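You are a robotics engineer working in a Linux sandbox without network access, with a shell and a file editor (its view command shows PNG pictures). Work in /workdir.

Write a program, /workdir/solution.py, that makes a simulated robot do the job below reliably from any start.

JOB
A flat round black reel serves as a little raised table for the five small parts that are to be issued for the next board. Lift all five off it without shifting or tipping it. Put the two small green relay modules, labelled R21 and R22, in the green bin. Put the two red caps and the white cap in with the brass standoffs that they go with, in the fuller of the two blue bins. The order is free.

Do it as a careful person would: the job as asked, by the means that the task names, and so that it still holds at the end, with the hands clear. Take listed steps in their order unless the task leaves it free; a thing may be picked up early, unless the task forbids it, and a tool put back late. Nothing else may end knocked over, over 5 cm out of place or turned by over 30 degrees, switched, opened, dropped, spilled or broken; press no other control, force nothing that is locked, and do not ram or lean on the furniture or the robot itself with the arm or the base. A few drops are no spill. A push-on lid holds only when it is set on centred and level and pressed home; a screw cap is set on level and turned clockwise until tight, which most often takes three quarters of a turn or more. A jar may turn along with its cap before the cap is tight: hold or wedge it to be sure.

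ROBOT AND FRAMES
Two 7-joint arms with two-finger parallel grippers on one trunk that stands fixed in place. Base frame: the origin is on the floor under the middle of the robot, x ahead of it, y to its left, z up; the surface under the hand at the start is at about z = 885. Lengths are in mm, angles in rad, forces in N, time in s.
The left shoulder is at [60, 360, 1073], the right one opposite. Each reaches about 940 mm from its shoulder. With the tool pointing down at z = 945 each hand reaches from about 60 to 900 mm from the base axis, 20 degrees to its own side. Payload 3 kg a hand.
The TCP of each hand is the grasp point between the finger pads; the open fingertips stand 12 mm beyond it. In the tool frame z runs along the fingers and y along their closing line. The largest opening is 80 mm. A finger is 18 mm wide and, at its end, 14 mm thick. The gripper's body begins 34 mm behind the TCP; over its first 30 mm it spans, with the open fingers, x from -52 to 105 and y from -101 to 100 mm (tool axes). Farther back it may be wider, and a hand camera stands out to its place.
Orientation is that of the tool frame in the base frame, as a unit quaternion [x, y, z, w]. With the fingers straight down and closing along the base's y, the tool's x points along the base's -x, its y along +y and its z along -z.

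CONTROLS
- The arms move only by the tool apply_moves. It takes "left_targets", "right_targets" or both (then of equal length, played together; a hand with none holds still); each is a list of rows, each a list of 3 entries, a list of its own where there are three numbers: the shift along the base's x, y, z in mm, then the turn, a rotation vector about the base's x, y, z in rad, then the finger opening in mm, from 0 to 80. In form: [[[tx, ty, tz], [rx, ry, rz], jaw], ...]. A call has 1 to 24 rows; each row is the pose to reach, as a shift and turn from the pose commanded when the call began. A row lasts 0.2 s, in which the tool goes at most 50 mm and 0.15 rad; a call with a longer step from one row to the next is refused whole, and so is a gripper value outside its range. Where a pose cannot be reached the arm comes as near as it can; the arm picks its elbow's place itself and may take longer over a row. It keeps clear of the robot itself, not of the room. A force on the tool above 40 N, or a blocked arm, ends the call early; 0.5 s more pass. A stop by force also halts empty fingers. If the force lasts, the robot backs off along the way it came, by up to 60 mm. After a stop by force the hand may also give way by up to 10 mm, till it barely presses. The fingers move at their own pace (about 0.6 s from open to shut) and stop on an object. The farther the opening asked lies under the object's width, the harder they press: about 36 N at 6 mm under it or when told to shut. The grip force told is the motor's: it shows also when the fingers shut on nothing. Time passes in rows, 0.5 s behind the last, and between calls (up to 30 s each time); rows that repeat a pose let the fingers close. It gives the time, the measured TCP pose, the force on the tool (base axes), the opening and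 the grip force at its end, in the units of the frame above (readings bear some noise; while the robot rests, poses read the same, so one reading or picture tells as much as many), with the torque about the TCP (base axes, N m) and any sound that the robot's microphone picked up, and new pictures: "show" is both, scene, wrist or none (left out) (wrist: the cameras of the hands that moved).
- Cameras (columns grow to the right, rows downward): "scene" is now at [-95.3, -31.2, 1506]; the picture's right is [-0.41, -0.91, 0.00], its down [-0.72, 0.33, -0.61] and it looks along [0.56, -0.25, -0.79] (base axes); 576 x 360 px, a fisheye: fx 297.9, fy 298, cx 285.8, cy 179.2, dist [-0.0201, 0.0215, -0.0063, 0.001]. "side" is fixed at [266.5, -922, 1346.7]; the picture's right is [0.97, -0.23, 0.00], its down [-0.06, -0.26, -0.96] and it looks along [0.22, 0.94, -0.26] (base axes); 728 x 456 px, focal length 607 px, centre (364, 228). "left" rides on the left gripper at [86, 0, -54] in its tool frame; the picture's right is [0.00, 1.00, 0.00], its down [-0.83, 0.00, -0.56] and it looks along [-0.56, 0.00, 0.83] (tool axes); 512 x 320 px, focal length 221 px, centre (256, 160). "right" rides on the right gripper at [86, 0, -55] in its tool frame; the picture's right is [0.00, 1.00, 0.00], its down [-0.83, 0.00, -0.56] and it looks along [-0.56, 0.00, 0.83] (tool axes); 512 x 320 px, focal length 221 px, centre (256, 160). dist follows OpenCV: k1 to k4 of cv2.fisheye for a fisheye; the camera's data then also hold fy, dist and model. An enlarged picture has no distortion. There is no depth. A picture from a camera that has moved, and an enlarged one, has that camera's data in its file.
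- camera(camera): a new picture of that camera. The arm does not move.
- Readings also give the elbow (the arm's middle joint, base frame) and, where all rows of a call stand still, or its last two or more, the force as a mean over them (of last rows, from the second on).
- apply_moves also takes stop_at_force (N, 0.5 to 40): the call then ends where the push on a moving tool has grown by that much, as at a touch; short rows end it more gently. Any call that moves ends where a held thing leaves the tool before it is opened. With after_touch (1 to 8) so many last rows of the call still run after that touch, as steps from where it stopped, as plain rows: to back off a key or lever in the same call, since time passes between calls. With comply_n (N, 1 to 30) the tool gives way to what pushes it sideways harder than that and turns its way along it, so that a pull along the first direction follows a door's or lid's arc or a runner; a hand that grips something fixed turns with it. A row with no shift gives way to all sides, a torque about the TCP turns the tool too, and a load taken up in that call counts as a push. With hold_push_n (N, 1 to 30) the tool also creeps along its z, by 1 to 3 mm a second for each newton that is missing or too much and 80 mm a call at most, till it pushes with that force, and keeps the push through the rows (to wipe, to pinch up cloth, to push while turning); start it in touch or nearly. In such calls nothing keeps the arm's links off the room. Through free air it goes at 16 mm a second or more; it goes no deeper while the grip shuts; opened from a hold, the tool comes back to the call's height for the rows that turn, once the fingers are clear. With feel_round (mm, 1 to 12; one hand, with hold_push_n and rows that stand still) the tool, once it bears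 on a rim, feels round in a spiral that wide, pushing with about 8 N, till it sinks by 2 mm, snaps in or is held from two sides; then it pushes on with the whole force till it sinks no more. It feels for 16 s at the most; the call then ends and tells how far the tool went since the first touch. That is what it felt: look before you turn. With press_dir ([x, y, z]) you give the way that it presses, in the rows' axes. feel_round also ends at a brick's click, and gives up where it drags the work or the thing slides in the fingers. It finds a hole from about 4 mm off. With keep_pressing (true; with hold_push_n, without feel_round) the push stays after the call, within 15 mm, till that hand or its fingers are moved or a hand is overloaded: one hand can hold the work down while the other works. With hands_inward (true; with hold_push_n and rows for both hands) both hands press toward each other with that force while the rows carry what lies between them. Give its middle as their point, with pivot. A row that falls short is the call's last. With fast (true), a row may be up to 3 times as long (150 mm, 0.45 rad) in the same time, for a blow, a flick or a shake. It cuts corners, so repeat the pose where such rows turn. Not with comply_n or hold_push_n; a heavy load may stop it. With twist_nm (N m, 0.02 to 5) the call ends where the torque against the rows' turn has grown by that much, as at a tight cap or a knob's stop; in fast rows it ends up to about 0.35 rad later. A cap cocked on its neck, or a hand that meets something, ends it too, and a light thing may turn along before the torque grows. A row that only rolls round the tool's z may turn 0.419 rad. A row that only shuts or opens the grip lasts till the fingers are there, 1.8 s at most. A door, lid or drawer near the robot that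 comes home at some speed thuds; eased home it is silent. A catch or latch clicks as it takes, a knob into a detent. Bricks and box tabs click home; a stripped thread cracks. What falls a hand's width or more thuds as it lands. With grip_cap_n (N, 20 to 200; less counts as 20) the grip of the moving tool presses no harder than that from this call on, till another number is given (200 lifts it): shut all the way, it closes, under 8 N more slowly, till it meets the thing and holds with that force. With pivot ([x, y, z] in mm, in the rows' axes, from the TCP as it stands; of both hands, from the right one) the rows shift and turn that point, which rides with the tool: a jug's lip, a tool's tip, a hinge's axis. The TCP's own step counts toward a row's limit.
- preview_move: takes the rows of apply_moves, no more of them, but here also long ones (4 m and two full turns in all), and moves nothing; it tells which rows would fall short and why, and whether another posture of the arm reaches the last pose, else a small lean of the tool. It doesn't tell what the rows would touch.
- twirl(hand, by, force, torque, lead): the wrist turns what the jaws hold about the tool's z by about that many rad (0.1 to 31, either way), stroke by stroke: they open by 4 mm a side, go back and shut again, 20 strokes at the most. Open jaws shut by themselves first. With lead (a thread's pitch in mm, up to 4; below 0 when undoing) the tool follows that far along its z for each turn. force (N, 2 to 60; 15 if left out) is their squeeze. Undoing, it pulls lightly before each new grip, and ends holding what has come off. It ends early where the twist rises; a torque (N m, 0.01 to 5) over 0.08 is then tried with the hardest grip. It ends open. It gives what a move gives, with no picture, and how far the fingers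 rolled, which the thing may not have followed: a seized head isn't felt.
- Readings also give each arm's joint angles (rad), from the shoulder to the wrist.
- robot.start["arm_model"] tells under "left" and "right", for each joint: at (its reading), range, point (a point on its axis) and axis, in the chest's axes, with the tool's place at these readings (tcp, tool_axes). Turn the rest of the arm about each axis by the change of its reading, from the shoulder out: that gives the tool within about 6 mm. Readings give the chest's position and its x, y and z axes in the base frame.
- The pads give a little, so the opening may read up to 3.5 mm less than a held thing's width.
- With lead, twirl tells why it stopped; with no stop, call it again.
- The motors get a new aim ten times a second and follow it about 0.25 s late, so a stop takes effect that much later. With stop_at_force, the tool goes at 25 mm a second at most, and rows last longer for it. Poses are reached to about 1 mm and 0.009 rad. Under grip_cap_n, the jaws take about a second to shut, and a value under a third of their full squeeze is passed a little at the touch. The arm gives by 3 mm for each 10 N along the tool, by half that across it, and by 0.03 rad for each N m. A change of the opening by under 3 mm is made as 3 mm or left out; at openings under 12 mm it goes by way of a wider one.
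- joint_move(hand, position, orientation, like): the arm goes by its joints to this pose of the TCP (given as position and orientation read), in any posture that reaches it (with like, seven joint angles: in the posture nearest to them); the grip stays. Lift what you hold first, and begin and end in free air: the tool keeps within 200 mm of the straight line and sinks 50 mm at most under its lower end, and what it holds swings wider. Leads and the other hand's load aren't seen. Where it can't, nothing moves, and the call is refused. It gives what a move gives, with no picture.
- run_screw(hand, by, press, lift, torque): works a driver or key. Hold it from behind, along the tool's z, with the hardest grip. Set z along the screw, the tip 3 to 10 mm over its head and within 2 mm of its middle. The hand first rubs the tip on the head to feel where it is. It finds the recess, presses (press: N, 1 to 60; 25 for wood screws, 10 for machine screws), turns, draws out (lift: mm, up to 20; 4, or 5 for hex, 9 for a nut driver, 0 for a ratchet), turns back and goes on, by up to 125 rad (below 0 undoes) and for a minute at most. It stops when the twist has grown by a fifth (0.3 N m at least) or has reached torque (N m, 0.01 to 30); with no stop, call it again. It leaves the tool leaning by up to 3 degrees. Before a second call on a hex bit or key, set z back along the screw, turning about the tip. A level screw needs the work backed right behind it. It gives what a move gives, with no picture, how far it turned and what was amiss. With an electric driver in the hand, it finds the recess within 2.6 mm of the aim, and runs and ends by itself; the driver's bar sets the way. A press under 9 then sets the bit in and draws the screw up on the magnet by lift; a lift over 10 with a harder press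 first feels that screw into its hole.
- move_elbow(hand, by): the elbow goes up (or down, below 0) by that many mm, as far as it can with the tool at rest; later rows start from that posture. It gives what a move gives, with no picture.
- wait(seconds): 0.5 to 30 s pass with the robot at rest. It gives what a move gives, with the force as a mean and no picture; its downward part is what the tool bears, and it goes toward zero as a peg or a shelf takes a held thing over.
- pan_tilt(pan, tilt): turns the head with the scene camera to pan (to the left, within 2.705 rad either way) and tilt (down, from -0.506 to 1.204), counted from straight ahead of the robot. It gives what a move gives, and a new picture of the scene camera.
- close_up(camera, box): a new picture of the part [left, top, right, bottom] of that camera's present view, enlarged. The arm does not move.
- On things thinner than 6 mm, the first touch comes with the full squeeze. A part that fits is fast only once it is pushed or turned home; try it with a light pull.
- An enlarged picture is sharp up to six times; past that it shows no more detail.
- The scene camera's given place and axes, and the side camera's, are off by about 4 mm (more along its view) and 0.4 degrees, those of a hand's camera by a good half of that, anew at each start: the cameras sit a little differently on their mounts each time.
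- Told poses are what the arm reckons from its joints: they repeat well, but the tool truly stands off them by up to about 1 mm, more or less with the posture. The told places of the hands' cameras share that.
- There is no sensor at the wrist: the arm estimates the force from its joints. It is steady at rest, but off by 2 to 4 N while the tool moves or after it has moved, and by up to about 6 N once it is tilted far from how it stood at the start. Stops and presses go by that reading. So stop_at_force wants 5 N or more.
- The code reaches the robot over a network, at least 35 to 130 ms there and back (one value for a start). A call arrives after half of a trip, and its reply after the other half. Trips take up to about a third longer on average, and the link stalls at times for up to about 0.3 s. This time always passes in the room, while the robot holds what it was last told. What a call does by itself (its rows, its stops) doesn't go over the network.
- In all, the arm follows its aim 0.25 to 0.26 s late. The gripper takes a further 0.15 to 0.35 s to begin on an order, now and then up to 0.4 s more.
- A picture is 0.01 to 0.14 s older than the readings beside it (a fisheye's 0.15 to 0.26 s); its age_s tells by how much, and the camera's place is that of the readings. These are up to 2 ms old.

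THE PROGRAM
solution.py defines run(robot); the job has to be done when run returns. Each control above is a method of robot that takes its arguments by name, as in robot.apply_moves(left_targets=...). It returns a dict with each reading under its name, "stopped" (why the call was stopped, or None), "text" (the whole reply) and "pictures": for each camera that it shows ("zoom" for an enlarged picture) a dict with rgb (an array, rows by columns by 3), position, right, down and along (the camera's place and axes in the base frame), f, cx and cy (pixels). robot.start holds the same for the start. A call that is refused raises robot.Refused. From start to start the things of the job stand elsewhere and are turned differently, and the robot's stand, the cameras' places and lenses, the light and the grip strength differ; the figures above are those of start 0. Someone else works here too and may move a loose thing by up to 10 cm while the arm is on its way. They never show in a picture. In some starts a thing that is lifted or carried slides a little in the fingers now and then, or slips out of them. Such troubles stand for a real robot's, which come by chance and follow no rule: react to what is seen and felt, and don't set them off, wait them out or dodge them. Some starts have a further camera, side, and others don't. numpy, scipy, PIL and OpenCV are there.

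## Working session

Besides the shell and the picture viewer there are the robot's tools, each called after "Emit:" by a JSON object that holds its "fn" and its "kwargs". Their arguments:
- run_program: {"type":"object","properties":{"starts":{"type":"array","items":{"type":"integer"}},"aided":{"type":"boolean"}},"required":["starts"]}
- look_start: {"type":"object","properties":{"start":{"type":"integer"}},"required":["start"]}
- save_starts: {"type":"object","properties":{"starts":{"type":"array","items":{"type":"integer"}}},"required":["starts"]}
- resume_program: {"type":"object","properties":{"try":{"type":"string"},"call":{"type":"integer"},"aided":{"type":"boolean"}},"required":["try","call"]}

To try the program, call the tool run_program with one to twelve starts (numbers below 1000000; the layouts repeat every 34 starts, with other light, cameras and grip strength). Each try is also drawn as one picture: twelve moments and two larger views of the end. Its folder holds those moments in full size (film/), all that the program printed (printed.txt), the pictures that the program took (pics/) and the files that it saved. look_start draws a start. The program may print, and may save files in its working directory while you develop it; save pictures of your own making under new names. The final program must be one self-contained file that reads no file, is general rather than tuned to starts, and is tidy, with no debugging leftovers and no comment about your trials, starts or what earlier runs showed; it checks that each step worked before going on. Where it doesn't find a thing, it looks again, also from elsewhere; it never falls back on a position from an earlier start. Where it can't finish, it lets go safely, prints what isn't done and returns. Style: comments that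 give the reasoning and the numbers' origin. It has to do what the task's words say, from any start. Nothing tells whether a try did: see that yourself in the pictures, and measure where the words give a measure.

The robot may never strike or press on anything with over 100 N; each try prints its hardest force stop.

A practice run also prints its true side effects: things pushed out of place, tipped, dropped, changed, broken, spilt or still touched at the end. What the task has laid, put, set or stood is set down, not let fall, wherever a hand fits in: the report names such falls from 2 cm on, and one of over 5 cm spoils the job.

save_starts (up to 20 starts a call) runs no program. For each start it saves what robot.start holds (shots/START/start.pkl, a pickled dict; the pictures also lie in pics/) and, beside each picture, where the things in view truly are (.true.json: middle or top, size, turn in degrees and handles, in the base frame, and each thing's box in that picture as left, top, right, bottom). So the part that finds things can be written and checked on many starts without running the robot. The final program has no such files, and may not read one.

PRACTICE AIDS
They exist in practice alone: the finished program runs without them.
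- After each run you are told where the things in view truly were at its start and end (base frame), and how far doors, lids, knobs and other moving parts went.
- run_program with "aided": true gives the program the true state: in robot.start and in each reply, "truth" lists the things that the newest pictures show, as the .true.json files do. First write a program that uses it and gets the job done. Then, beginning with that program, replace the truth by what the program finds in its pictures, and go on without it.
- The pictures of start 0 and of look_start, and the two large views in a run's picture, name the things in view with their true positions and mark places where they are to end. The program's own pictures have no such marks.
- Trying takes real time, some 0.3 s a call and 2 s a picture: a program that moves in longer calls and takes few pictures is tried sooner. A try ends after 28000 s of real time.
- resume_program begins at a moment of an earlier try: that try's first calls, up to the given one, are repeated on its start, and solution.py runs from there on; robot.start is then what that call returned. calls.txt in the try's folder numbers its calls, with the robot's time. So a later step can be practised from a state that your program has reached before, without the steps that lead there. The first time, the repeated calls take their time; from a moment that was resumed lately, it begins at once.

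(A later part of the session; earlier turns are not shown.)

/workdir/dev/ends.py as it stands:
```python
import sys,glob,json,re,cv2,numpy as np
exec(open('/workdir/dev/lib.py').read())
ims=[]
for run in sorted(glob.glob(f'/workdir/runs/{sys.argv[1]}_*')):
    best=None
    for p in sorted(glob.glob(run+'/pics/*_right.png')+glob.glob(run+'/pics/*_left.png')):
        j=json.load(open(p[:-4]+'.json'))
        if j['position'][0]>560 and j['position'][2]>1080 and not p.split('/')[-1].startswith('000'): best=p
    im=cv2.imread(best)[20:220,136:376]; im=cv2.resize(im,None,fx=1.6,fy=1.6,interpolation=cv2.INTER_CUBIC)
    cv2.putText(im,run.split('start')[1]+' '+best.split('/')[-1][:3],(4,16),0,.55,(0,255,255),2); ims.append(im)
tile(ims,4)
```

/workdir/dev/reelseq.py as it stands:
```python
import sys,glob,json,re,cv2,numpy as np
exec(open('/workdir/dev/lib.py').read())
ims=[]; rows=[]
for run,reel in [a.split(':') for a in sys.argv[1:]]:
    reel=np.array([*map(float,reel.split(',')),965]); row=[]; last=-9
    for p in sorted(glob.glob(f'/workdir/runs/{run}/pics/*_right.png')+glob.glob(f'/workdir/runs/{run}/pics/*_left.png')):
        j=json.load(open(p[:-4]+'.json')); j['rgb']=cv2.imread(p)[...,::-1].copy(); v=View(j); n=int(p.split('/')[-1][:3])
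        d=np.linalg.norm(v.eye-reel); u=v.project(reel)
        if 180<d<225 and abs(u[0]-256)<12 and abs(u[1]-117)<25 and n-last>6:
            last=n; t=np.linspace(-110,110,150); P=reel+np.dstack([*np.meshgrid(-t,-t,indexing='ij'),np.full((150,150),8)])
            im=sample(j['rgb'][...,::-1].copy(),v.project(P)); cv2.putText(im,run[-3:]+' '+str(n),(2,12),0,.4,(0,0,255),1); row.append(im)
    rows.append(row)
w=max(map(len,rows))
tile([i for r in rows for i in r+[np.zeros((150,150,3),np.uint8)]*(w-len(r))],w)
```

Emit:
{"fn": "run_program", "kwargs": {"starts": [240,241,242,243,244,245,246,247,248,249,250,251]}}

```text
start 240: the program ran to its end; ended at 284 s after 191 calls; force stops 0; side effects: none; picture: runs/038_start240/film.png
truly, at the start (base frame, mm): relay module middle [405.0, -53.0, 977.0], turned -90.0 degrees; green pass bin top [304.0, 224.0, 888.0], turned -108.0 degrees; relay module middle [405.0, -147.0, 977.0], turned -90.0 degrees; red dust cap middle [325.0, -40.0, 974.0], turned -90.0 degrees; main standoff bin top [861.0, -114.0, 916.0], turned -90.0 degrees; white dust cap middle [300.0, -100.0, 974.0], turned -90.0 degrees; red dust cap middle [325.0, -160.0, 974.0], turned -90.0 degrees; component reel middle [370.0, -100.0, 958.0], turned -90.0 degrees; freshly soldered board middle [590.0, 200.0, 890.0], turned -90.0 degrees; amber standoff driver middle [573.0, -270.0, 913.0], turned -180.0 degrees; antistatic brush middle [540.0, 430.0, 902.0], turned -80.0 degrees; driver spindle middle [555.0, -155.0, 916.0], slid to -0.0 (shut 0.0, open 8.0); hexagon socket middle [555.0, -131.0, 916.0], turned to 0.0 degrees (shut 0.0, open 360.0); feed rate dial middle [741.0, 392.0, 928.0], turned to -45.0 degrees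 (shut -45.0, open 45.0); steel screw middle [501.0, -9.0, 891.0], turned -5.0 degrees; steel screw middle [479.0, -9.0, 891.0], turned -29.0 degrees
truly, at the end (base frame, mm): relay module middle [317.0, 263.0, 900.0], turned 162.0 degrees; green pass bin top [304.0, 224.0, 888.0], turned -108.0 degrees; relay module middle [296.0, 196.0, 900.0], turned -19.0 degrees; red dust cap middle [881.0, -101.0, 940.0], turned -107.0 degrees; main standoff bin top [861.0, -114.0, 916.0], turned -90.0 degrees; white dust cap middle [898.0, -146.0, 940.0], turned -100.0 degrees; red dust cap middle [887.0, -46.0, 925.0], turned -1.0 degrees; component reel middle [370.0, -100.0, 958.0], turned -90.0 degrees; route card middle [520.0, 650.0, 886.0], turned -90.0 degrees; orange driver cord middle [557.0, -739.0, 892.0]; front right spare board standoff middle [631.0, -657.0, 917.0], turned to 0.0 degrees (shut 0.0, open 1440.0)
truly, parts that move: driver spindle slides from 0 (shut) to 8 (open) mm: -0 at the start, -0 to -0 on the way, -0 at the end; hexagon socket turns from 0 (shut) to 360 (open) degrees: 0 at the start, 0 to 0 on the way, 0 at the end; feed rate dial turns from -45 (shut) to 45 (open) degrees: -45 at the start, -45 to -45 on the way, -45 at the end; front right spare board standoff turns from 0 (shut) to 1440 (open) degrees: 0 at the start, 0 to 0 on the way, 0 at the end
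Trying again: the red cap is not where it was.
Done: all five parts were seen in their bins.

start 241: the program ran to its end; ended at 268 s after 180 calls; force stops 0; side effects: none; picture: runs/038_start241/film.png
truly, at the start (base frame, mm): relay module middle [355.0, -3.0, 977.0], turned -90.0 degrees; green pass bin top [247.0, 164.0, 888.0], turned -28.0 degrees; relay module middle [355.0, -97.0, 977.0], turned -90.0 degrees; red dust cap middle [275.0, 10.0, 974.0], turned -90.0 degrees; main standoff bin top [811.0, -64.0, 916.0], turned -90.0 degrees; white dust cap middle [250.0, -50.0, 974.0], turned -90.0 degrees; red dust cap middle [275.0, -110.0, 974.0], turned -90.0 degrees; component reel middle [320.0, -50.0, 958.0], turned -90.0 degrees; freshly soldered board middle [540.0, 250.0, 890.0], turned -90.0 degrees; amber standoff driver middle [523.0, -220.0, 913.0], turned 180.0 degrees; driver spindle middle [505.0, -106.0, 916.0], slid to -0.0 (shut 0.0, open 8.0); hexagon socket middle [505.0, -81.0, 916.0], turned to 0.0 degrees (shut 0.0, open 360.0); steel screw middle [465.0, 41.0, 891.0], turned -5.0 degrees; steel screw middle [443.0, 41.0, 891.0], turned -29.0 degrees; brass standoff middle [665.0, -86.0, 923.0], turned -152.0 degrees; grey screw dish middle [445.0, 20.0, 892.0], turned -90.0 degrees
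truly, at the end (base frame, mm): relay module middle [219.0, 182.0, 900.0], turned 63.0 degrees; green pass bin top [247.0, 164.0, 888.0], turned -28.0 degrees; relay module middle [274.0, 151.0, 900.0], turned 63.0 degrees; red dust cap middle [848.0, -89.0, 945.0], turned -88.0 degrees; main standoff bin top [811.0, -64.0, 916.0], turned -90.0 degrees; white dust cap middle [785.0, -93.0, 938.0], turned -37.0 degrees; red dust cap middle [820.0, -12.0, 928.0], turned -84.0 degrees; component reel middle [320.0, -50.0, 958.0], turned -90.0 degrees; route card middle [470.0, 700.0, 886.0], turned -90.0 degrees; orange driver cord middle [507.0, -689.0, 892.0]; antistatic brush middle [490.0, 480.0, 902.0], turned -80.0 degrees; front right spare board standoff middle [581.0, -608.0, 917.0], turned to 0.0 degrees (shut 0.0, open 1440.0); ink pad middle [590.0, 610.0, 893.0], turned -90.0 degrees; rubber stamp middle [600.0, 740.0, 924.0], turned -90.0 degrees; conveyor main switch middle [691.0, 620.0, 975.0], turned to 45.0 degrees (shut -45.0, open 45.0); second row right spare board standoff middle [634.0, -606.0, 914.0], turned to 1440.0 degrees (shut 0.0, open 1440.0)
truly, parts that move: driver spindle slides from 0 (shut) to 8 (open) mm: -0 at the start, -0 to -0 on the way, -0 at the end; hexagon socket turns from 0 (shut) to 360 (open) degrees: 0 at the start, 0 to 0 on the way, 0 at the end; front right spare board standoff turns from 0 (shut) to 1440 (open) degrees: 0 at the start, 0 to 0 on the way, 0 at the end; second row middle spare board standoff turns from 0 (shut) to 1440 (open) degrees: 1440 at the start, 1440 to 1440 on the way, 1440 at the end; conveyor main switch turns from -45 (shut) to 45 (open) degrees: 45 at the start, 45 to 45 on the way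, 45 at the end; second row right spare board standoff turns from 0 (shut) to 1440 (open) degrees: 1440 at the start, 1440 to 1440 on the way, 1440 at the end
Done: all five parts were seen in their bins.

start 242: the program ran to its end; ended at 257 s after 177 calls; force stops 0; side effects: none; picture: runs/038_start242/film.png
truly, at the start (base frame, mm): relay module middle [405.0, -53.0, 977.0], turned -90.0 degrees; green pass bin top [305.0, 128.0, 888.0], turned 18.0 degrees; relay module middle [405.0, -147.0, 977.0], turned -90.0 degrees; red dust cap middle [325.0, -40.0, 974.0], turned -90.0 degrees; main standoff bin top [861.0, -114.0, 916.0], turned -90.0 degrees; white dust cap middle [300.0, -100.0, 974.0], turned -90.0 degrees; red dust cap middle [325.0, -160.0, 974.0], turned -90.0 degrees; component reel middle [370.0, -100.0, 958.0], turned -90.0 degrees; amber standoff driver middle [573.0, -270.0, 913.0], turned -180.0 degrees; front left spare board standoff middle [634.0, -503.0, 917.0], turned to 0.0 degrees (shut 0.0, open 1440.0); second row left spare board standoff middle [684.0, -498.0, 914.0], turned to 1440.0 degrees (shut 0.0, open 1440.0); left edge near spare board standoff middle [726.0, -442.0, 914.0], turned to 1440.0 degrees (shut 0.0, open 1440.0); driver spindle middle [555.0, -155.0, 916.0], slid to -0.0 (shut 0.0, open 8.0); third row left spare board standoff middle [734.0, -500.0, 914.0], turned to 1440.0 degrees (shut 0.0, open 1440.0); left edge far spare board standoff middle [767.0, -442.0, 914.0], turned to 1440.0 degrees (shut 0.0, open 1440.0); second row middle spare board standoff middle [661.0, -586.0, 914.0], turned to 1440.0 degrees (shut 0.0, open 1440.0)
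truly, at the end (base frame, mm): relay module middle [324.0, 135.0, 900.0], turned -72.0 degrees; green pass bin top [305.0, 128.0, 888.0], turned 18.0 degrees; relay module middle [266.0, 116.0, 900.0], turned -72.0 degrees; red dust cap middle [834.0, -145.0, 938.0], turned -11.0 degrees; main standoff bin top [861.0, -114.0, 916.0], turned -90.0 degrees; white dust cap middle [834.0, -76.0, 932.0], turned -110.0 degrees; red dust cap middle [892.0, -53.0, 925.0], turned -30.0 degrees; component reel middle [370.0, -100.0, 958.0], turned -90.0 degrees; route card middle [520.0, 650.0, 886.0], turned -90.0 degrees; orange driver cord middle [557.0, -739.0, 892.0]; front right spare board standoff middle [631.0, -657.0, 917.0], turned to 0.0 degrees (shut 0.0, open 1440.0)
truly, parts that move: front left spare board standoff turns from 0 (shut) to 1440 (open) degrees: 0 at the start, 0 to 0 on the way, 0 at the end; second row left spare board standoff turns from 0 (shut) to 1440 (open) degrees: 1440 at the start, 1440 to 1440 on the way, 1440 at the end; left edge near spare board standoff turns from 0 (shut) to 1440 (open) degrees: 1440 at the start, 1440 to 1440 on the way, 1440 at the end; driver spindle slides from 0 (shut) to 8 (open) mm: -0 at the start, -0 to -0 on the way, -0 at the end; third row left spare board standoff turns from 0 (shut) to 1440 (open) degrees: 1440 at the start, 1440 to 1440 on the way, 1440 at the end; left edge far spare board standoff turns from 0 (shut) to 1440 (open) degrees: 1440 at the start, 1440 to 1440 on the way, 1440 at the end; second row middle spare board standoff turns from 0 (shut) to 1440 (open) degrees: 1440 at the start, 1440 to 1440 on the way, 1440 at the end; front right spare board standoff turns from 0 (shut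) to 1440 (open) degrees: 0 at the start, 0 to 0 on the way, 0 at the end
Done: all five parts were seen in their bins.

start 243: the program ran to its end; ended at 300 s after 196 calls; force stops 0; side effects: none; picture: runs/038_start243/film.png
truly, at the start (base frame, mm): relay module middle [355.0, -103.0, 977.0], turned -90.0 degrees; green pass bin top [303.0, 156.0, 888.0], turned 173.0 degrees; relay module middle [355.0, -197.0, 977.0], turned -90.0 degrees; red dust cap middle [275.0, -90.0, 974.0], turned -90.0 degrees; main standoff bin top [811.0, -164.0, 916.0], turned -90.0 degrees; white dust cap middle [250.0, -150.0, 974.0], turned -90.0 degrees; red dust cap middle [275.0, -210.0, 974.0], turned -90.0 degrees; component reel middle [320.0, -150.0, 958.0], turned -90.0 degrees; amber standoff driver middle [523.0, -320.0, 913.0], turned 180.0 degrees; driver spindle middle [505.0, -206.0, 916.0], slid to -0.0 (shut 0.0, open 8.0); front left spare board standoff middle [584.0, -553.0, 917.0], turned to 0.0 degrees (shut 0.0, open 1440.0); hexagon socket middle [505.0, -181.0, 916.0], turned to 0.0 degrees (shut 0.0, open 360.0); second row left spare board standoff middle [634.0, -548.0, 914.0], turned to 1440.0 degrees (shut 0.0, open 1440.0); left edge near spare board standoff middle [676.0, -492.0, 914.0], turned to 1440.0 degrees (shut 0.0, open 1440.0); flux cleaner pot middle [320.0, -150.0, 918.0], turned -90.0 degrees; second row middle spare board standoff middle [611.0, -636.0, 914.0], turned to 1440.0 degrees (shut 0.0, open 1440.0)
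truly, at the end (base frame, mm): relay module middle [338.0, 151.0, 900.0], turned -97.0 degrees; green pass bin top [303.0, 156.0, 888.0], turned 173.0 degrees; relay module middle [279.0, 158.0, 900.0], turned -97.0 degrees; red dust cap middle [781.0, -130.0, 933.0], turned -90.0 degrees; main standoff bin top [811.0, -164.0, 916.0], turned -90.0 degrees; white dust cap middle [805.0, -140.0, 941.0], turned -87.0 degrees; red dust cap middle [848.0, -162.0, 935.0], turned -111.0 degrees; component reel middle [320.0, -150.0, 958.0], turned -90.0 degrees; route card middle [470.0, 600.0, 886.0], turned -90.0 degrees; front right spare board standoff middle [581.0, -708.0, 917.0], turned to 0.0 degrees (shut 0.0, open 1440.0); orange driver cord middle [507.0, -789.0, 892.0]; front left spare board standoff middle [584.0, -553.0, 917.0], turned to 0.0 degrees (shut 0.0, open 1440.0); rubber stamp middle [600.0, 640.0, 924.0], turned -90.0 degrees; ink pad middle [590.0, 510.0, 893.0], turned -90.0 degrees
truly, parts that move: driver spindle slides from 0 (shut) to 8 (open) mm: -0 at the start, -0 to -0 on the way, -0 at the end; front left spare board standoff turns from 0 (shut) to 1440 (open) degrees: 0 at the start, 0 to 0 on the way, 0 at the end; hexagon socket turns from 0 (shut) to 360 (open) degrees: 0 at the start, 0 to 0 on the way, 0 at the end; second row left spare board standoff turns from 0 (shut) to 1440 (open) degrees: 1440 at the start, 1440 to 1440 on the way, 1440 at the end; left edge near spare board standoff turns from 0 (shut) to 1440 (open) degrees: 1440 at the start, 1440 to 1440 on the way, 1440 at the end; second row middle spare board standoff turns from 0 (shut) to 1440 (open) degrees: 1440 at the start, 1440 to 1440 on the way, 1440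 at the end; front right spare board standoff turns from 0 (shut) to 1440 (open) degrees: 0 at the start, 0 to 0 on the way, 0 at the end; conveyor main switch turns from -45 (shut) to 45 (open) degrees: 45 at the start, 45 to 45 on the way, 45 at the end
Trying again: the white cap is not where it was.
Done: all five parts were seen in their bins.

start 244: the program ran to its end; ended at 292 s after 189 calls; force stops 0; side effects: none; picture: runs/038_start244/film.png
truly, at the start (base frame, mm): relay module middle [455.0, -53.0, 977.0], turned -90.0 degrees; green pass bin top [461.0, 73.0, 888.0], turned -153.0 degrees; relay module middle [455.0, -147.0, 977.0], turned -90.0 degrees; red dust cap middle [375.0, -40.0, 974.0], turned -90.0 degrees; main standoff bin top [911.0, -114.0, 916.0], turned -90.0 degrees; white dust cap middle [350.0, -100.0, 974.0], turned -90.0 degrees; red dust cap middle [375.0, -160.0, 974.0], turned -90.0 degrees; component reel middle [420.0, -100.0, 958.0], turned -90.0 degrees; amber standoff driver middle [623.0, -270.0, 913.0], turned -180.0 degrees; freshly soldered board middle [640.0, 200.0, 890.0], turned -90.0 degrees; driver spindle middle [605.0, -155.0, 916.0], slid to -0.0 (shut 0.0, open 8.0); hexagon socket middle [605.0, -131.0, 916.0], turned to 0.0 degrees (shut 0.0, open 360.0); flux cleaner pot middle [420.0, -100.0, 918.0], turned -90.0 degrees; bowl controller plug middle [936.0, 390.0, 1100.0], turned -90.0 degrees; green pass bin middle [460.0, 72.0, 907.0], turned -153.0 degrees; feed rate dial middle [791.0, 392.0, 928.0], turned to -45.0 degrees (shut -45.0, open 45.0)
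truly, at the end (base frame, mm): relay module middle [436.0, 61.0, 900.0], turned 117.0 degrees; green pass bin top [461.0, 73.0, 888.0], turned -153.0 degrees; relay module middle [484.0, 85.0, 900.0], turned -64.0 degrees; red dust cap middle [936.0, -49.0, 925.0], turned -32.0 degrees; main standoff bin top [911.0, -114.0, 916.0], turned -90.0 degrees; white dust cap middle [917.0, -58.0, 925.0], turned 40.0 degrees; red dust cap middle [896.0, -143.0, 943.0], turned -83.0 degrees; component reel middle [420.0, -100.0, 958.0], turned -90.0 degrees; route card middle [570.0, 650.0, 886.0], turned -90.0 degrees
truly, parts that move: driver spindle slides from 0 (shut) to 8 (open) mm: -0 at the start, -0 to -0 on the way, -0 at the end; hexagon socket turns from 0 (shut) to 360 (open) degrees: 0 at the start, 0 to 0 on the way, 0 at the end; feed rate dial turns from -45 (shut) to 45 (open) degrees: -45 at the start, -45 to -45 on the way, -45 at the end; front left spare board standoff turns from 0 (shut) to 1440 (open) degrees: 0 at the start, 0 to 0 on the way, 0 at the end; second row left spare board standoff turns from 0 (shut) to 1440 (open) degrees: 1440 at the start, 1440 to 1440 on the way, 1440 at the end; left edge near spare board standoff turns from 0 (shut) to 1440 (open) degrees: 1440 at the start, 1440 to 1440 on the way, 1440 at the end
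Trying again: the white cap is not where it was.
Done: all five parts were seen in their bins.

start 245: the program ran to its end; ended at 277 s after 180 calls; force stops 0; side effects: none; picture: runs/038_start245/film.png
truly, at the start (base frame, mm): relay module middle [355.0, -3.0, 977.0], turned -90.0 degrees; green pass bin top [287.0, 384.0, 888.0], turned 91.0 degrees; relay module middle [355.0, -97.0, 977.0], turned -90.0 degrees; red dust cap middle [275.0, 10.0, 974.0], turned -90.0 degrees; main standoff bin top [811.0, -64.0, 916.0], turned -90.0 degrees; white dust cap middle [250.0, -50.0, 974.0], turned -90.0 degrees; red dust cap middle [275.0, -110.0, 974.0], turned -90.0 degrees; component reel middle [320.0, -50.0, 958.0], turned -90.0 degrees; freshly soldered board middle [540.0, 250.0, 890.0], turned -90.0 degrees; amber standoff driver middle [523.0, -220.0, 913.0], turned 180.0 degrees; driver spindle middle [505.0, -106.0, 916.0], slid to -0.0 (shut 0.0, open 8.0); bowl controller plug middle [836.0, 440.0, 1100.0], turned -90.0 degrees; hexagon socket middle [505.0, -81.0, 916.0], turned to 0.0 degrees (shut 0.0, open 360.0); feed rate dial middle [691.0, 442.0, 928.0], turned to -45.0 degrees (shut -45.0, open 45.0); bowl controller cord middle [810.0, 465.0, 1027.0]; brass standoff middle [665.0, -86.0, 923.0], turned -152.0 degrees
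truly, at the end (base frame, mm): relay module middle [289.0, 343.0, 900.0], turned 1.0 degrees; green pass bin top [287.0, 384.0, 888.0], turned 91.0 degrees; relay module middle [285.0, 406.0, 901.0], turned -89.0 degrees; red dust cap middle [839.0, -5.0, 925.0], turned -17.0 degrees; white dust cap middle [803.0, -82.0, 947.0], turned -86.0 degrees; red dust cap middle [834.0, -30.0, 930.0], turned -70.0 degrees; component reel middle [320.0, -50.0, 958.0], turned -90.0 degrees; route card middle [470.0, 700.0, 886.0], turned -90.0 degrees; orange driver cord middle [507.0, -689.0, 892.0]; front right spare board standoff middle [581.0, -608.0, 917.0], turned to 0.0 degrees (shut 0.0, open 1440.0); antistatic brush middle [490.0, 480.0, 902.0], turned -80.0 degrees; ink pad middle [590.0, 610.0, 893.0], turned -90.0 degrees; rubber stamp middle [600.0, 740.0, 924.0], turned -90.0 degrees; green pass bin middle [287.0, 385.0, 907.0], turned 91.0 degrees; conveyor main switch middle [691.0, 620.0, 975.0], turned to 45.0 degrees (shut -45.0, open 45.0); second row right spare board standoff middle [634.0, -606.0, 914.0], turned to 1440.0 degrees (shut 0.0, open 1440.0)
truly, parts that move: driver spindle slides from 0 (shut) to 8 (open) mm: -0 at the start, -0 to -0 on the way, -0 at the end; hexagon socket turns from 0 (shut) to 360 (open) degrees: 0 at the start, 0 to 0 on the way, 0 at the end; feed rate dial turns from -45 (shut) to 45 (open) degrees: -45 at the start, -45 to -45 on the way, -45 at the end; front right spare board standoff turns from 0 (shut) to 1440 (open) degrees: 0 at the start, 0 to 0 on the way, 0 at the end; second row middle spare board standoff turns from 0 (shut) to 1440 (open) degrees: 1440 at the start, 1440 to 1440 on the way, 1440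 at the end; conveyor main switch turns from -45 (shut) to 45 (open) degrees: 45 at the start, 45 to 45 on the way, 45 at the end; second row right spare board standoff turns from 0 (shut) to 1440 (open) degrees: 1440 at the start, 1440 to 1440 on the way, 1440 at the end; front left brass standoff turns from 0 (shut) to 1440 (open) degrees: 0 at the start, 0 to 0 on the way, 0 at the end
Done: all five parts were seen in their bins.

start 246: the program ran to its end; ended at 277 s after 184 calls; force stops 0; side effects: none; picture: runs/038_start246/film.png
truly, at the start (base frame, mm): relay module middle [355.0, -53.0, 977.0], turned -90.0 degrees; green pass bin top [257.0, 238.0, 888.0], turned -157.0 degrees; relay module middle [355.0, -147.0, 977.0], turned -90.0 degrees; red dust cap middle [275.0, -40.0, 974.0], turned -90.0 degrees; main standoff bin top [811.0, -114.0, 916.0], turned -90.0 degrees; white dust cap middle [250.0, -100.0, 974.0], turned -90.0 degrees; red dust cap middle [275.0, -160.0, 974.0], turned -90.0 degrees; component reel middle [320.0, -100.0, 958.0], turned -90.0 degrees; amber standoff driver middle [523.0, -270.0, 913.0], turned -180.0 degrees; freshly soldered board middle [540.0, 200.0, 890.0], turned -90.0 degrees; steel screw middle [530.0, 35.0, 891.0], turned -5.0 degrees; steel screw middle [508.0, 35.0, 891.0], turned -29.0 degrees; steel screw middle [487.0, 35.0, 891.0], turned -53.0 degrees; grey screw dish middle [510.0, 14.0, 892.0], turned -90.0 degrees; steel screw middle [529.0, -2.0, 891.0], turned 7.0 degrees; steel screw middle [507.0, -1.0, 891.0], turned -17.0 degrees
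truly, at the end (base frame, mm): relay module middle [289.0, 251.0, 900.0], turned -67.0 degrees; green pass bin top [257.0, 238.0, 888.0], turned -157.0 degrees; relay module middle [231.0, 226.0, 900.0], turned -68.0 degrees; red dust cap middle [831.0, -59.0, 925.0], turned -75.0 degrees; main standoff bin top [811.0, -114.0, 916.0], turned -90.0 degrees; white dust cap middle [807.0, -75.0, 933.0], turned -80.0 degrees; red dust cap middle [789.0, -138.0, 938.0], turned -109.0 degrees; component reel middle [320.0, -100.0, 958.0], turned -90.0 degrees; route card middle [470.0, 650.0, 886.0], turned -90.0 degrees; orange driver cord middle [507.0, -739.0, 892.0]; front right spare board standoff middle [581.0, -657.0, 917.0], turned to 0.0 degrees (shut 0.0, open 1440.0); rubber stamp middle [600.0, 690.0, 924.0], turned -90.0 degrees; second row middle spare board standoff middle [611.0, -586.0, 914.0], turned to 1440.0 degrees (shut 0.0, open 1440.0); antistatic brush middle [490.0, 430.0, 902.0], turned -80.0 degrees; ink pad middle [590.0, 560.0, 893.0], turned -90.0 degrees; front left spare board standoff middle [584.0, -503.0, 917.0], turned to 0.0 degrees (shut 0.0, open 1440.0)
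truly, parts that move: driver spindle slides from 0 (shut) to 8 (open) mm: -0 at the start, -0 to -0 on the way, -0 at the end; hexagon socket turns from 0 (shut) to 360 (open) degrees: 0 at the start, 0 to 0 on the way, 0 at the end; front left spare board standoff turns from 0 (shut) to 1440 (open) degrees: 0 at the start, 0 to 0 on the way, 0 at the end; left edge near spare board standoff turns from 0 (shut) to 1440 (open) degrees: 1440 at the start, 1440 to 1440 on the way, 1440 at the end; second row left spare board standoff turns from 0 (shut) to 1440 (open) degrees: 1440 at the start, 1440 to 1440 on the way, 1440 at the end; front right spare board standoff turns from 0 (shut) to 1440 (open) degrees: 0 at the start, 0 to 0 on the way, 0 at the end; second row middle spare board standoff turns from 0 (shut) to 1440 (open) degrees: 1440 at the start, 1440 to 1440 on the way, 1440 at the end; feed rate dial turns from -45 (shut) to 45 (open) degrees: -45 at the start, -45 to -45 on the way, -45 at the end
Done: all five parts were seen in their bins.

start 247: the program ran to its end; ended at 296 s after 188 calls; force stops 0; side effects: none; picture: runs/038_start247/film.png
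truly, at the start (base frame, mm): relay module middle [405.0, -53.0, 977.0], turned -90.0 degrees; green pass bin top [397.0, 265.0, 888.0], turned -172.0 degrees; relay module middle [405.0, -147.0, 977.0], turned -90.0 degrees; red dust cap middle [325.0, -40.0, 974.0], turned -90.0 degrees; main standoff bin top [861.0, -114.0, 916.0], turned -90.0 degrees; white dust cap middle [300.0, -100.0, 974.0], turned -90.0 degrees; red dust cap middle [325.0, -160.0, 974.0], turned -90.0 degrees; component reel middle [370.0, -100.0, 958.0], turned -90.0 degrees; freshly soldered board middle [590.0, 200.0, 890.0], turned -90.0 degrees; green pass bin middle [396.0, 265.0, 907.0], turned -172.0 degrees; amber standoff driver middle [573.0, -270.0, 913.0], turned -180.0 degrees; steel screw middle [501.0, -9.0, 891.0], turned -53.0 degrees; steel screw middle [522.0, -9.0, 891.0], turned -29.0 degrees; steel screw middle [544.0, -9.0, 891.0], turned -5.0 degrees; grey screw dish middle [524.0, -30.0, 892.0], turned -90.0 degrees; steel screw middle [500.0, -45.0, 891.0], turned -41.0 degrees
truly, at the end (base frame, mm): relay module middle [368.0, 260.0, 900.0], turned -82.0 degrees; green pass bin top [397.0, 265.0, 888.0], turned -172.0 degrees; relay module middle [430.0, 269.0, 900.0], turned -82.0 degrees; red dust cap middle [856.0, -77.0, 932.0], turned -82.0 degrees; main standoff bin top [861.0, -114.0, 916.0], turned -90.0 degrees; white dust cap middle [835.0, -137.0, 941.0], turned -76.0 degrees; red dust cap middle [898.0, -73.0, 929.0], turned -63.0 degrees; component reel middle [370.0, -100.0, 958.0], turned -90.0 degrees; route card middle [520.0, 650.0, 886.0], turned -90.0 degrees; orange driver cord middle [557.0, -739.0, 892.0]; front right spare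 board standoff middle [631.0, -657.0, 917.0], turned to 0.0 degrees (shut 0.0, open 1440.0)
truly, parts that move: front left spare board standoff turns from 0 (shut) to 1440 (open) degrees: 0 at the start, 0 to 0 on the way, 0 at the end; driver spindle slides from 0 (shut) to 8 (open) mm: -0 at the start, -0 to -0 on the way, -0 at the end; left edge near spare board standoff turns from 0 (shut) to 1440 (open) degrees: 1440 at the start, 1440 to 1440 on the way, 1440 at the end; second row left spare board standoff turns from 0 (shut) to 1440 (open) degrees: 1440 at the start, 1440 to 1440 on the way, 1440 at the end; hexagon socket turns from 0 (shut) to 360 (open) degrees: 0 at the start, 0 to 0 on the way, 0 at the end; left edge far spare board standoff turns from 0 (shut) to 1440 (open) degrees: 1440 at the start, 1440 to 1440 on the way, 1440 at the end; front right spare board standoff turns from 0 (shut) to 1440 (open) degrees: 0 at the start, 0 to 0 on the way, 0 at the end; feed rate dial turns from -45 (shut) to 45 (open) degrees: -45 at the start, -45 to -45 on the way, -45 at the end
Trying again: the module is not where it was.
Done: all five parts were seen in their bins.

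start 248: the program ran to its end; ended at 303 s after 200 calls; force stops 0; side effects: none; picture: runs/038_start248/film.png
truly, at the start (base frame, mm): relay module middle [405.0, -103.0, 977.0], turned -90.0 degrees; green pass bin top [402.0, 194.0, 888.0], turned 173.0 degrees; relay module middle [405.0, -197.0, 977.0], turned -90.0 degrees; red dust cap middle [325.0, -90.0, 974.0], turned -90.0 degrees; main standoff bin top [861.0, -164.0, 916.0], turned -90.0 degrees; white dust cap middle [300.0, -150.0, 974.0], turned -90.0 degrees; red dust cap middle [325.0, -210.0, 974.0], turned -90.0 degrees; component reel middle [370.0, -150.0, 958.0], turned -90.0 degrees; amber standoff driver middle [573.0, -320.0, 913.0], turned -180.0 degrees; driver spindle middle [555.0, -205.0, 916.0], slid to -0.0 (shut 0.0, open 8.0); hexagon socket middle [555.0, -181.0, 916.0], turned to 0.0 degrees (shut 0.0, open 360.0); green pass bin middle [401.0, 194.0, 907.0], turned 173.0 degrees; brass standoff middle [715.0, -185.0, 923.0], turned -152.0 degrees; front left spare board standoff middle [634.0, -553.0, 917.0], turned to 0.0 degrees (shut 0.0, open 1440.0); freshly soldered board middle [590.0, 150.0, 890.0], turned -90.0 degrees; left edge near spare board standoff middle [726.0, -492.0, 914.0], turned to 1440.0 degrees (shut 0.0, open 1440.0)
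truly, at the end (base frame, mm): relay module middle [436.0, 189.0, 900.0], turned -97.0 degrees; green pass bin top [402.0, 194.0, 888.0], turned 173.0 degrees; relay module middle [374.0, 196.0, 900.0], turned -97.0 degrees; red dust cap middle [857.0, -124.0, 935.0], turned -95.0 degrees; main standoff bin top [861.0, -164.0, 916.0], turned -90.0 degrees; white dust cap middle [869.0, -176.0, 947.0], turned -97.0 degrees; red dust cap middle [884.0, -123.0, 931.0], turned -93.0 degrees; component reel middle [370.0, -150.0, 958.0], turned -90.0 degrees; route card middle [520.0, 600.0, 886.0], turned -90.0 degrees; orange driver cord middle [557.0, -789.0, 892.0]; front right spare board standoff middle [631.0, -707.0, 917.0], turned to 0.0 degrees (shut 0.0, open 1440.0)
truly, parts that move: driver spindle slides from 0 (shut) to 8 (open) mm: -0 at the start, -0 to -0 on the way, -0 at the end; hexagon socket turns from 0 (shut) to 360 (open) degrees: 0 at the start, 0 to 0 on the way, 0 at the end; front left spare board standoff turns from 0 (shut) to 1440 (open) degrees: 0 at the start, 0 to 0 on the way, 0 at the end; left edge near spare board standoff turns from 0 (shut) to 1440 (open) degrees: 1440 at the start, 1440 to 1440 on the way, 1440 at the end; front right spare board standoff turns from 0 (shut) to 1440 (open) degrees: 0 at the start, 0 to 0 on the way, 0 at the end; feed rate dial turns from -45 (shut) to 45 (open) degrees: -45 at the start, -45 to -45 on the way, -45 at the end
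Trying again: the white cap is not where it was.
Done: all five parts were seen in their bins.

start 249: the program ran to its end; ended at 375 s after 235 calls; force stops 0; side effects: none; picture: runs/038_start249/film.png
truly, at the start (base frame, mm): relay module middle [355.0, -53.0, 977.0], turned -90.0 degrees; green pass bin top [302.0, 62.0, 888.0], turned 178.0 degrees; relay module middle [355.0, -147.0, 977.0], turned -90.0 degrees; red dust cap middle [275.0, -40.0, 974.0], turned -90.0 degrees; main standoff bin top [811.0, -114.0, 916.0], turned -90.0 degrees; white dust cap middle [250.0, -100.0, 974.0], turned -90.0 degrees; red dust cap middle [275.0, -160.0, 974.0], turned -90.0 degrees; component reel middle [320.0, -100.0, 958.0], turned -90.0 degrees; freshly soldered board middle [540.0, 200.0, 890.0], turned -90.0 degrees; steel screw middle [497.0, -9.0, 891.0], turned -5.0 degrees; steel screw middle [475.0, -9.0, 891.0], turned -29.0 degrees; steel screw middle [454.0, -9.0, 891.0], turned -53.0 degrees; grey screw dish middle [477.0, -30.0, 892.0], turned -90.0 degrees; steel screw middle [496.0, -46.0, 891.0], turned 7.0 degrees; steel screw middle [474.0, -45.0, 891.0], turned -17.0 degrees; front left spare board standoff middle [584.0, -503.0, 917.0], turned to 0.0 degrees (shut 0.0, open 1440.0)
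truly, at the end (base frame, mm): relay module middle [344.0, 61.0, 900.0], turned 88.0 degrees; green pass bin top [302.0, 62.0, 888.0], turned 178.0 degrees; relay module middle [281.0, 60.0, 900.0], turned -92.0 degrees; red dust cap middle [806.0, -72.0, 933.0], turned -81.0 degrees; main standoff bin top [811.0, -114.0, 916.0], turned -90.0 degrees; white dust cap middle [775.0, -156.0, 936.0], turned -55.0 degrees; red dust cap middle [839.0, -81.0, 928.0], turned -95.0 degrees; component reel middle [320.0, -100.0, 958.0], turned -90.0 degrees; route card middle [470.0, 650.0, 886.0], turned -90.0 degrees; orange driver cord middle [507.0, -739.0, 892.0]; front right spare board standoff middle [581.0, -658.0, 917.0], turned to 0.0 degrees (shut 0.0, open 1440.0); rubber stamp middle [600.0, 690.0, 924.0], turned -90.0 degrees; antistatic brush middle [490.0, 430.0, 902.0], turned -80.0 degrees; ink pad middle [590.0, 560.0, 893.0], turned -90.0 degrees; front left spare board standoff middle [584.0, -503.0, 917.0], turned to 0.0 degrees (shut 0.0, open 1440.0)
truly, parts that move: front left spare board standoff turns from 0 (shut) to 1440 (open) degrees: 0 at the start, 0 to 0 on the way, 0 at the end; second row left spare board standoff turns from 0 (shut) to 1440 (open) degrees: 1440 at the start, 1440 to 1440 on the way, 1440 at the end; left edge near spare board standoff turns from 0 (shut) to 1440 (open) degrees: 1440 at the start, 1440 to 1440 on the way, 1440 at the end; third row left spare board standoff turns from 0 (shut) to 1440 (open) degrees: 1440 at the start, 1440 to 1440 on the way, 1440 at the end; left edge far spare board standoff turns from 0 (shut) to 1440 (open) degrees: 1440 at the start, 1440 to 1440 on the way, 1440 at the end; second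 row middle spare board standoff turns from 0 (shut) to 1440 (open) degrees: 1440 at the start, 1440 to 1440 on the way, 1440 at the end; front right spare board standoff turns from 0 (shut) to 1440 (open) degrees: 0 at the start, 0 to 0 on the way, 0 at the end; second row right spare board standoff turns from 0 (shut) to 1440 (open) degrees: 1440 at the start, 1440 to 1440 on the way, 1440 at the end
Trying again: the red cap is not where it was.
Trying again: the white cap slipped out of the fingers.
Done: all five parts were seen in their bins.

start 250: the program ran to its end; ended at 263 s after 177 calls; force stops 0; side effects: none; picture: runs/038_start250/film.png
truly, at the start (base frame, mm): relay module middle [455.0, -103.0, 977.0], turned -90.0 degrees; green pass bin top [413.0, 134.0, 888.0], turned 0.0 degrees; relay module middle [455.0, -197.0, 977.0], turned -90.0 degrees; red dust cap middle [375.0, -90.0, 974.0], turned -90.0 degrees; main standoff bin top [911.0, -164.0, 916.0], turned -90.0 degrees; white dust cap middle [350.0, -150.0, 974.0], turned -90.0 degrees; red dust cap middle [375.0, -210.0, 974.0], turned -90.0 degrees; component reel middle [420.0, -150.0, 958.0], turned -90.0 degrees; amber standoff driver middle [623.0, -320.0, 913.0], turned -180.0 degrees; freshly soldered board middle [640.0, 150.0, 890.0], turned -90.0 degrees; driver spindle middle [605.0, -205.0, 916.0], slid to -0.0 (shut 0.0, open 8.0); front left spare board standoff middle [684.0, -553.0, 917.0], turned to 0.0 degrees (shut 0.0, open 1440.0); green pass bin middle [415.0, 134.0, 907.0], turned 0.0 degrees; hexagon socket middle [605.0, -181.0, 916.0], turned to 0.0 degrees (shut 0.0, open 360.0); steel screw middle [685.0, -59.0, 891.0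], turned -5.0 degrees; grey screw dish middle [665.0, -80.0, 892.0], turned -90.0 degrees
truly, at the end (base frame, mm): relay module middle [436.0, 133.0, 900.0], turned -90.0 degrees; green pass bin top [413.0, 134.0, 888.0], turned 0.0 degrees; relay module middle [376.0, 133.0, 900.0], turned -91.0 degrees; red dust cap middle [888.0, -195.0, 940.0], turned -103.0 degrees; main standoff bin top [911.0, -164.0, 916.0], turned -90.0 degrees; white dust cap middle [932.0, -203.0, 950.0], turned -91.0 degrees; red dust cap middle [905.0, -162.0, 947.0], turned -86.0 degrees; component reel middle [420.0, -150.0, 958.0], turned -90.0 degrees; route card middle [570.0, 600.0, 886.0], turned -90.0 degrees
truly, parts that move: driver spindle slides from 0 (shut) to 8 (open) mm: -0 at the start, -0 to -0 on the way, -0 at the end; front left spare board standoff turns from 0 (shut) to 1440 (open) degrees: 0 at the start, 0 to 0 on the way, 0 at the end; hexagon socket turns from 0 (shut) to 360 (open) degrees: 0 at the start, 0 to 0 on the way, 0 at the end; second row left spare board standoff turns from 0 (shut) to 1440 (open) degrees: 1440 at the start, 1440 to 1440 on the way, 1440 at the end; left edge near spare board standoff turns from 0 (shut) to 1440 (open) degrees: 1440 at the start, 1440 to 1440 on the way, 1440 at the end; second row middle spare board standoff turns from 0 (shut) to 1440 (open) degrees: 1440 at the start, 1440 to 1440 on the way, 1440 at the end
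Done: all five parts were seen in their bins.

start 251: the program ran to its end; ended at 289 s after 188 calls; force stops 0; side effects: none; picture: runs/038_start251/film.png
truly, at the start (base frame, mm): relay module middle [405.0, -53.0, 977.0], turned -90.0 degrees; green pass bin top [426.0, 147.0, 888.0], turned -110.0 degrees; relay module middle [405.0, -147.0, 977.0], turned -90.0 degrees; red dust cap middle [325.0, -40.0, 974.0], turned -90.0 degrees; main standoff bin top [861.0, -114.0, 916.0], turned -90.0 degrees; white dust cap middle [300.0, -100.0, 974.0], turned -90.0 degrees; red dust cap middle [325.0, -160.0, 974.0], turned -90.0 degrees; component reel middle [370.0, -100.0, 958.0], turned -90.0 degrees; amber standoff driver middle [573.0, -270.0, 913.0], turned -180.0 degrees; front left spare board standoff middle [634.0, -503.0, 917.0], turned to 0.0 degrees (shut 0.0, open 1440.0); left edge near spare board standoff middle [726.0, -442.0, 914.0], turned to 1440.0 degrees (shut 0.0, open 1440.0); second row left spare board standoff middle [684.0, -498.0, 914.0], turned to 1440.0 degrees (shut 0.0, open 1440.0); driver spindle middle [555.0, -155.0, 916.0], slid to -0.0 (shut 0.0, open 8.0); left edge far spare board standoff middle [767.0, -442.0, 914.0], turned to 1440.0 degrees (shut 0.0, open 1440.0); hexagon socket middle [555.0, -131.0, 916.0], turned to 0.0 degrees (shut 0.0, open 360.0); third row left spare board standoff middle [734.0, -500.0, 914.0], turned to 1440.0 degrees (shut 0.0, open 1440.0)
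truly, at the end (base frame, mm): relay module middle [418.0, 119.0, 900.0], turned -20.0 degrees; green pass bin top [426.0, 147.0, 888.0], turned -110.0 degrees; relay module middle [439.0, 179.0, 900.0], turned -20.0 degrees; red dust cap middle [859.0, -80.0, 935.0], turned -101.0 degrees; main standoff bin top [861.0, -114.0, 916.0], turned -90.0 degrees; white dust cap middle [863.0, -138.0, 945.0], turned -96.0 degrees; red dust cap middle [835.0, -138.0, 939.0], turned -61.0 degrees; component reel middle [370.0, -100.0, 958.0], turned -90.0 degrees; route card middle [520.0, 650.0, 886.0], turned -90.0 degrees; orange driver cord middle [557.0, -739.0, 892.0]; front right spare board standoff middle [631.0, -657.0, 917.0], turned to 0.0 degrees (shut 0.0, open 1440.0)
truly, parts that move: front left spare board standoff turns from 0 (shut) to 1440 (open) degrees: 0 at the start, 0 to 0 on the way, 0 at the end; left edge near spare board standoff turns from 0 (shut) to 1440 (open) degrees: 1440 at the start, 1440 to 1440 on the way, 1440 at the end; second row left spare board standoff turns from 0 (shut) to 1440 (open) degrees: 1440 at the start, 1440 to 1440 on the way, 1440 at the end; driver spindle slides from 0 (shut) to 8 (open) mm: -0 at the start, -0 to -0 on the way, -0 at the end; left edge far spare board standoff turns from 0 (shut) to 1440 (open) degrees: 1440 at the start, 1440 to 1440 on the way, 1440 at the end; hexagon socket turns from 0 (shut) to 360 (open) degrees: 0 at the start, 0 to 0 on the way, 0 at the end; third row left spare board standoff turns from 0 (shut) to 1440 (open) degrees: 1440 at the start, 1440 to 1440 on the way, 1440 at the end; front right spare board standoff turns from 0 (shut) to 1440 (open) degrees: 0 at the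 start, 0 to 0 on the way, 0 at the end
Trying again: the module is not where it was.
Done: all five parts were seen in their bins.
```

```bash
cd /workdir && python3 dev/reelseq.py 038_start249:320,-100 038_start247:370,-100 038_start251:370,-100 038_start240:370,-100 038_start243:320,-150 038_start244:420,-100 038_start248:370,-150 && cp dev/t.png dev/t2.png && python3 dev/ends.py 038 && tail -75 runs/038_start249/calls.txt | awk '{printf "%s:%s:%s ", $1,$2,substr($4,1,5)}'; echo; ls runs/038_start249/pics | grep png | tail -26 | tr '\n' ' '; cmp solution.py runs/038_start249/solution.py && echo same
```

```text
161:256.3:apply 162:256.3:camer 163:258.2:move_ 164:258.3:previ 165:261.9:apply 166:261.9:camer 167:263.9:apply 168:264.0:camer 169:270.7:move_ 170:270.8:previ 171:274.5:apply 172:276.5:apply 173:276.5:camer 174:278.8:apply 175:278.8:camer 176:280.3:apply 177:281.6:apply 178:282.6:move_ 179:283.3:previ 180:286.2:apply 181:287.1:move_ 182:287.2:previ 183:290.3:apply 184:290.4:camer 185:292.4:apply 186:292.4:camer 187:298.2:move_ 188:298.2:previ 189:301.0:apply 190:301.1:camer 191:304.5:apply 192:304.5:camer 193:305.5:move_ 194:305.6:previ 195:309.9:apply 196:309.9:camer 197:313.4:apply 198:313.4:camer 199:318.8:move_ 200:318.9:previ 201:321.2:apply 202:321.3:camer 203:323.5:apply 204:323.6:camer 205:326.5:move_ 206:326.5:previ 207:332.1:apply 208:334.0:apply 209:334.1:camer 210:336.3:apply 211:336.4:camer 212:337.8:apply 213:339.1:apply 214:340.0:move_ 215:340.6:previ 216:343.9:apply 217:343.9:camer 218:345.0:apply 219:348.3:apply 220:350.1:apply 221:351.2:apply 222:352.4:apply 223:353.3:move_ 224:353.3:previ 225:355.3:apply 226:355.3:camer 227:357.2:move_ 228:357.3:previ 229:361.1:apply 230:361.1:camer 231:363.1:apply 232:363.2:camer 233:368.0:previ 234:372.9:apply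 235:374.7:apply 
145_left.png 155_left.png 160_left.png 162_left.png 173_right.png 175_right.png 181_right.png 191_right.png 196_right.png 198_right.png 204_right.png 206_right.png 215_right.png 218_right.png 222_right.png 224_right.png 229_right.png 231_right.png 235_right.png 237_right.png 243_right.png 245_right.png 252_right.png 261_right.png 265_right.png 268_right.png same
```

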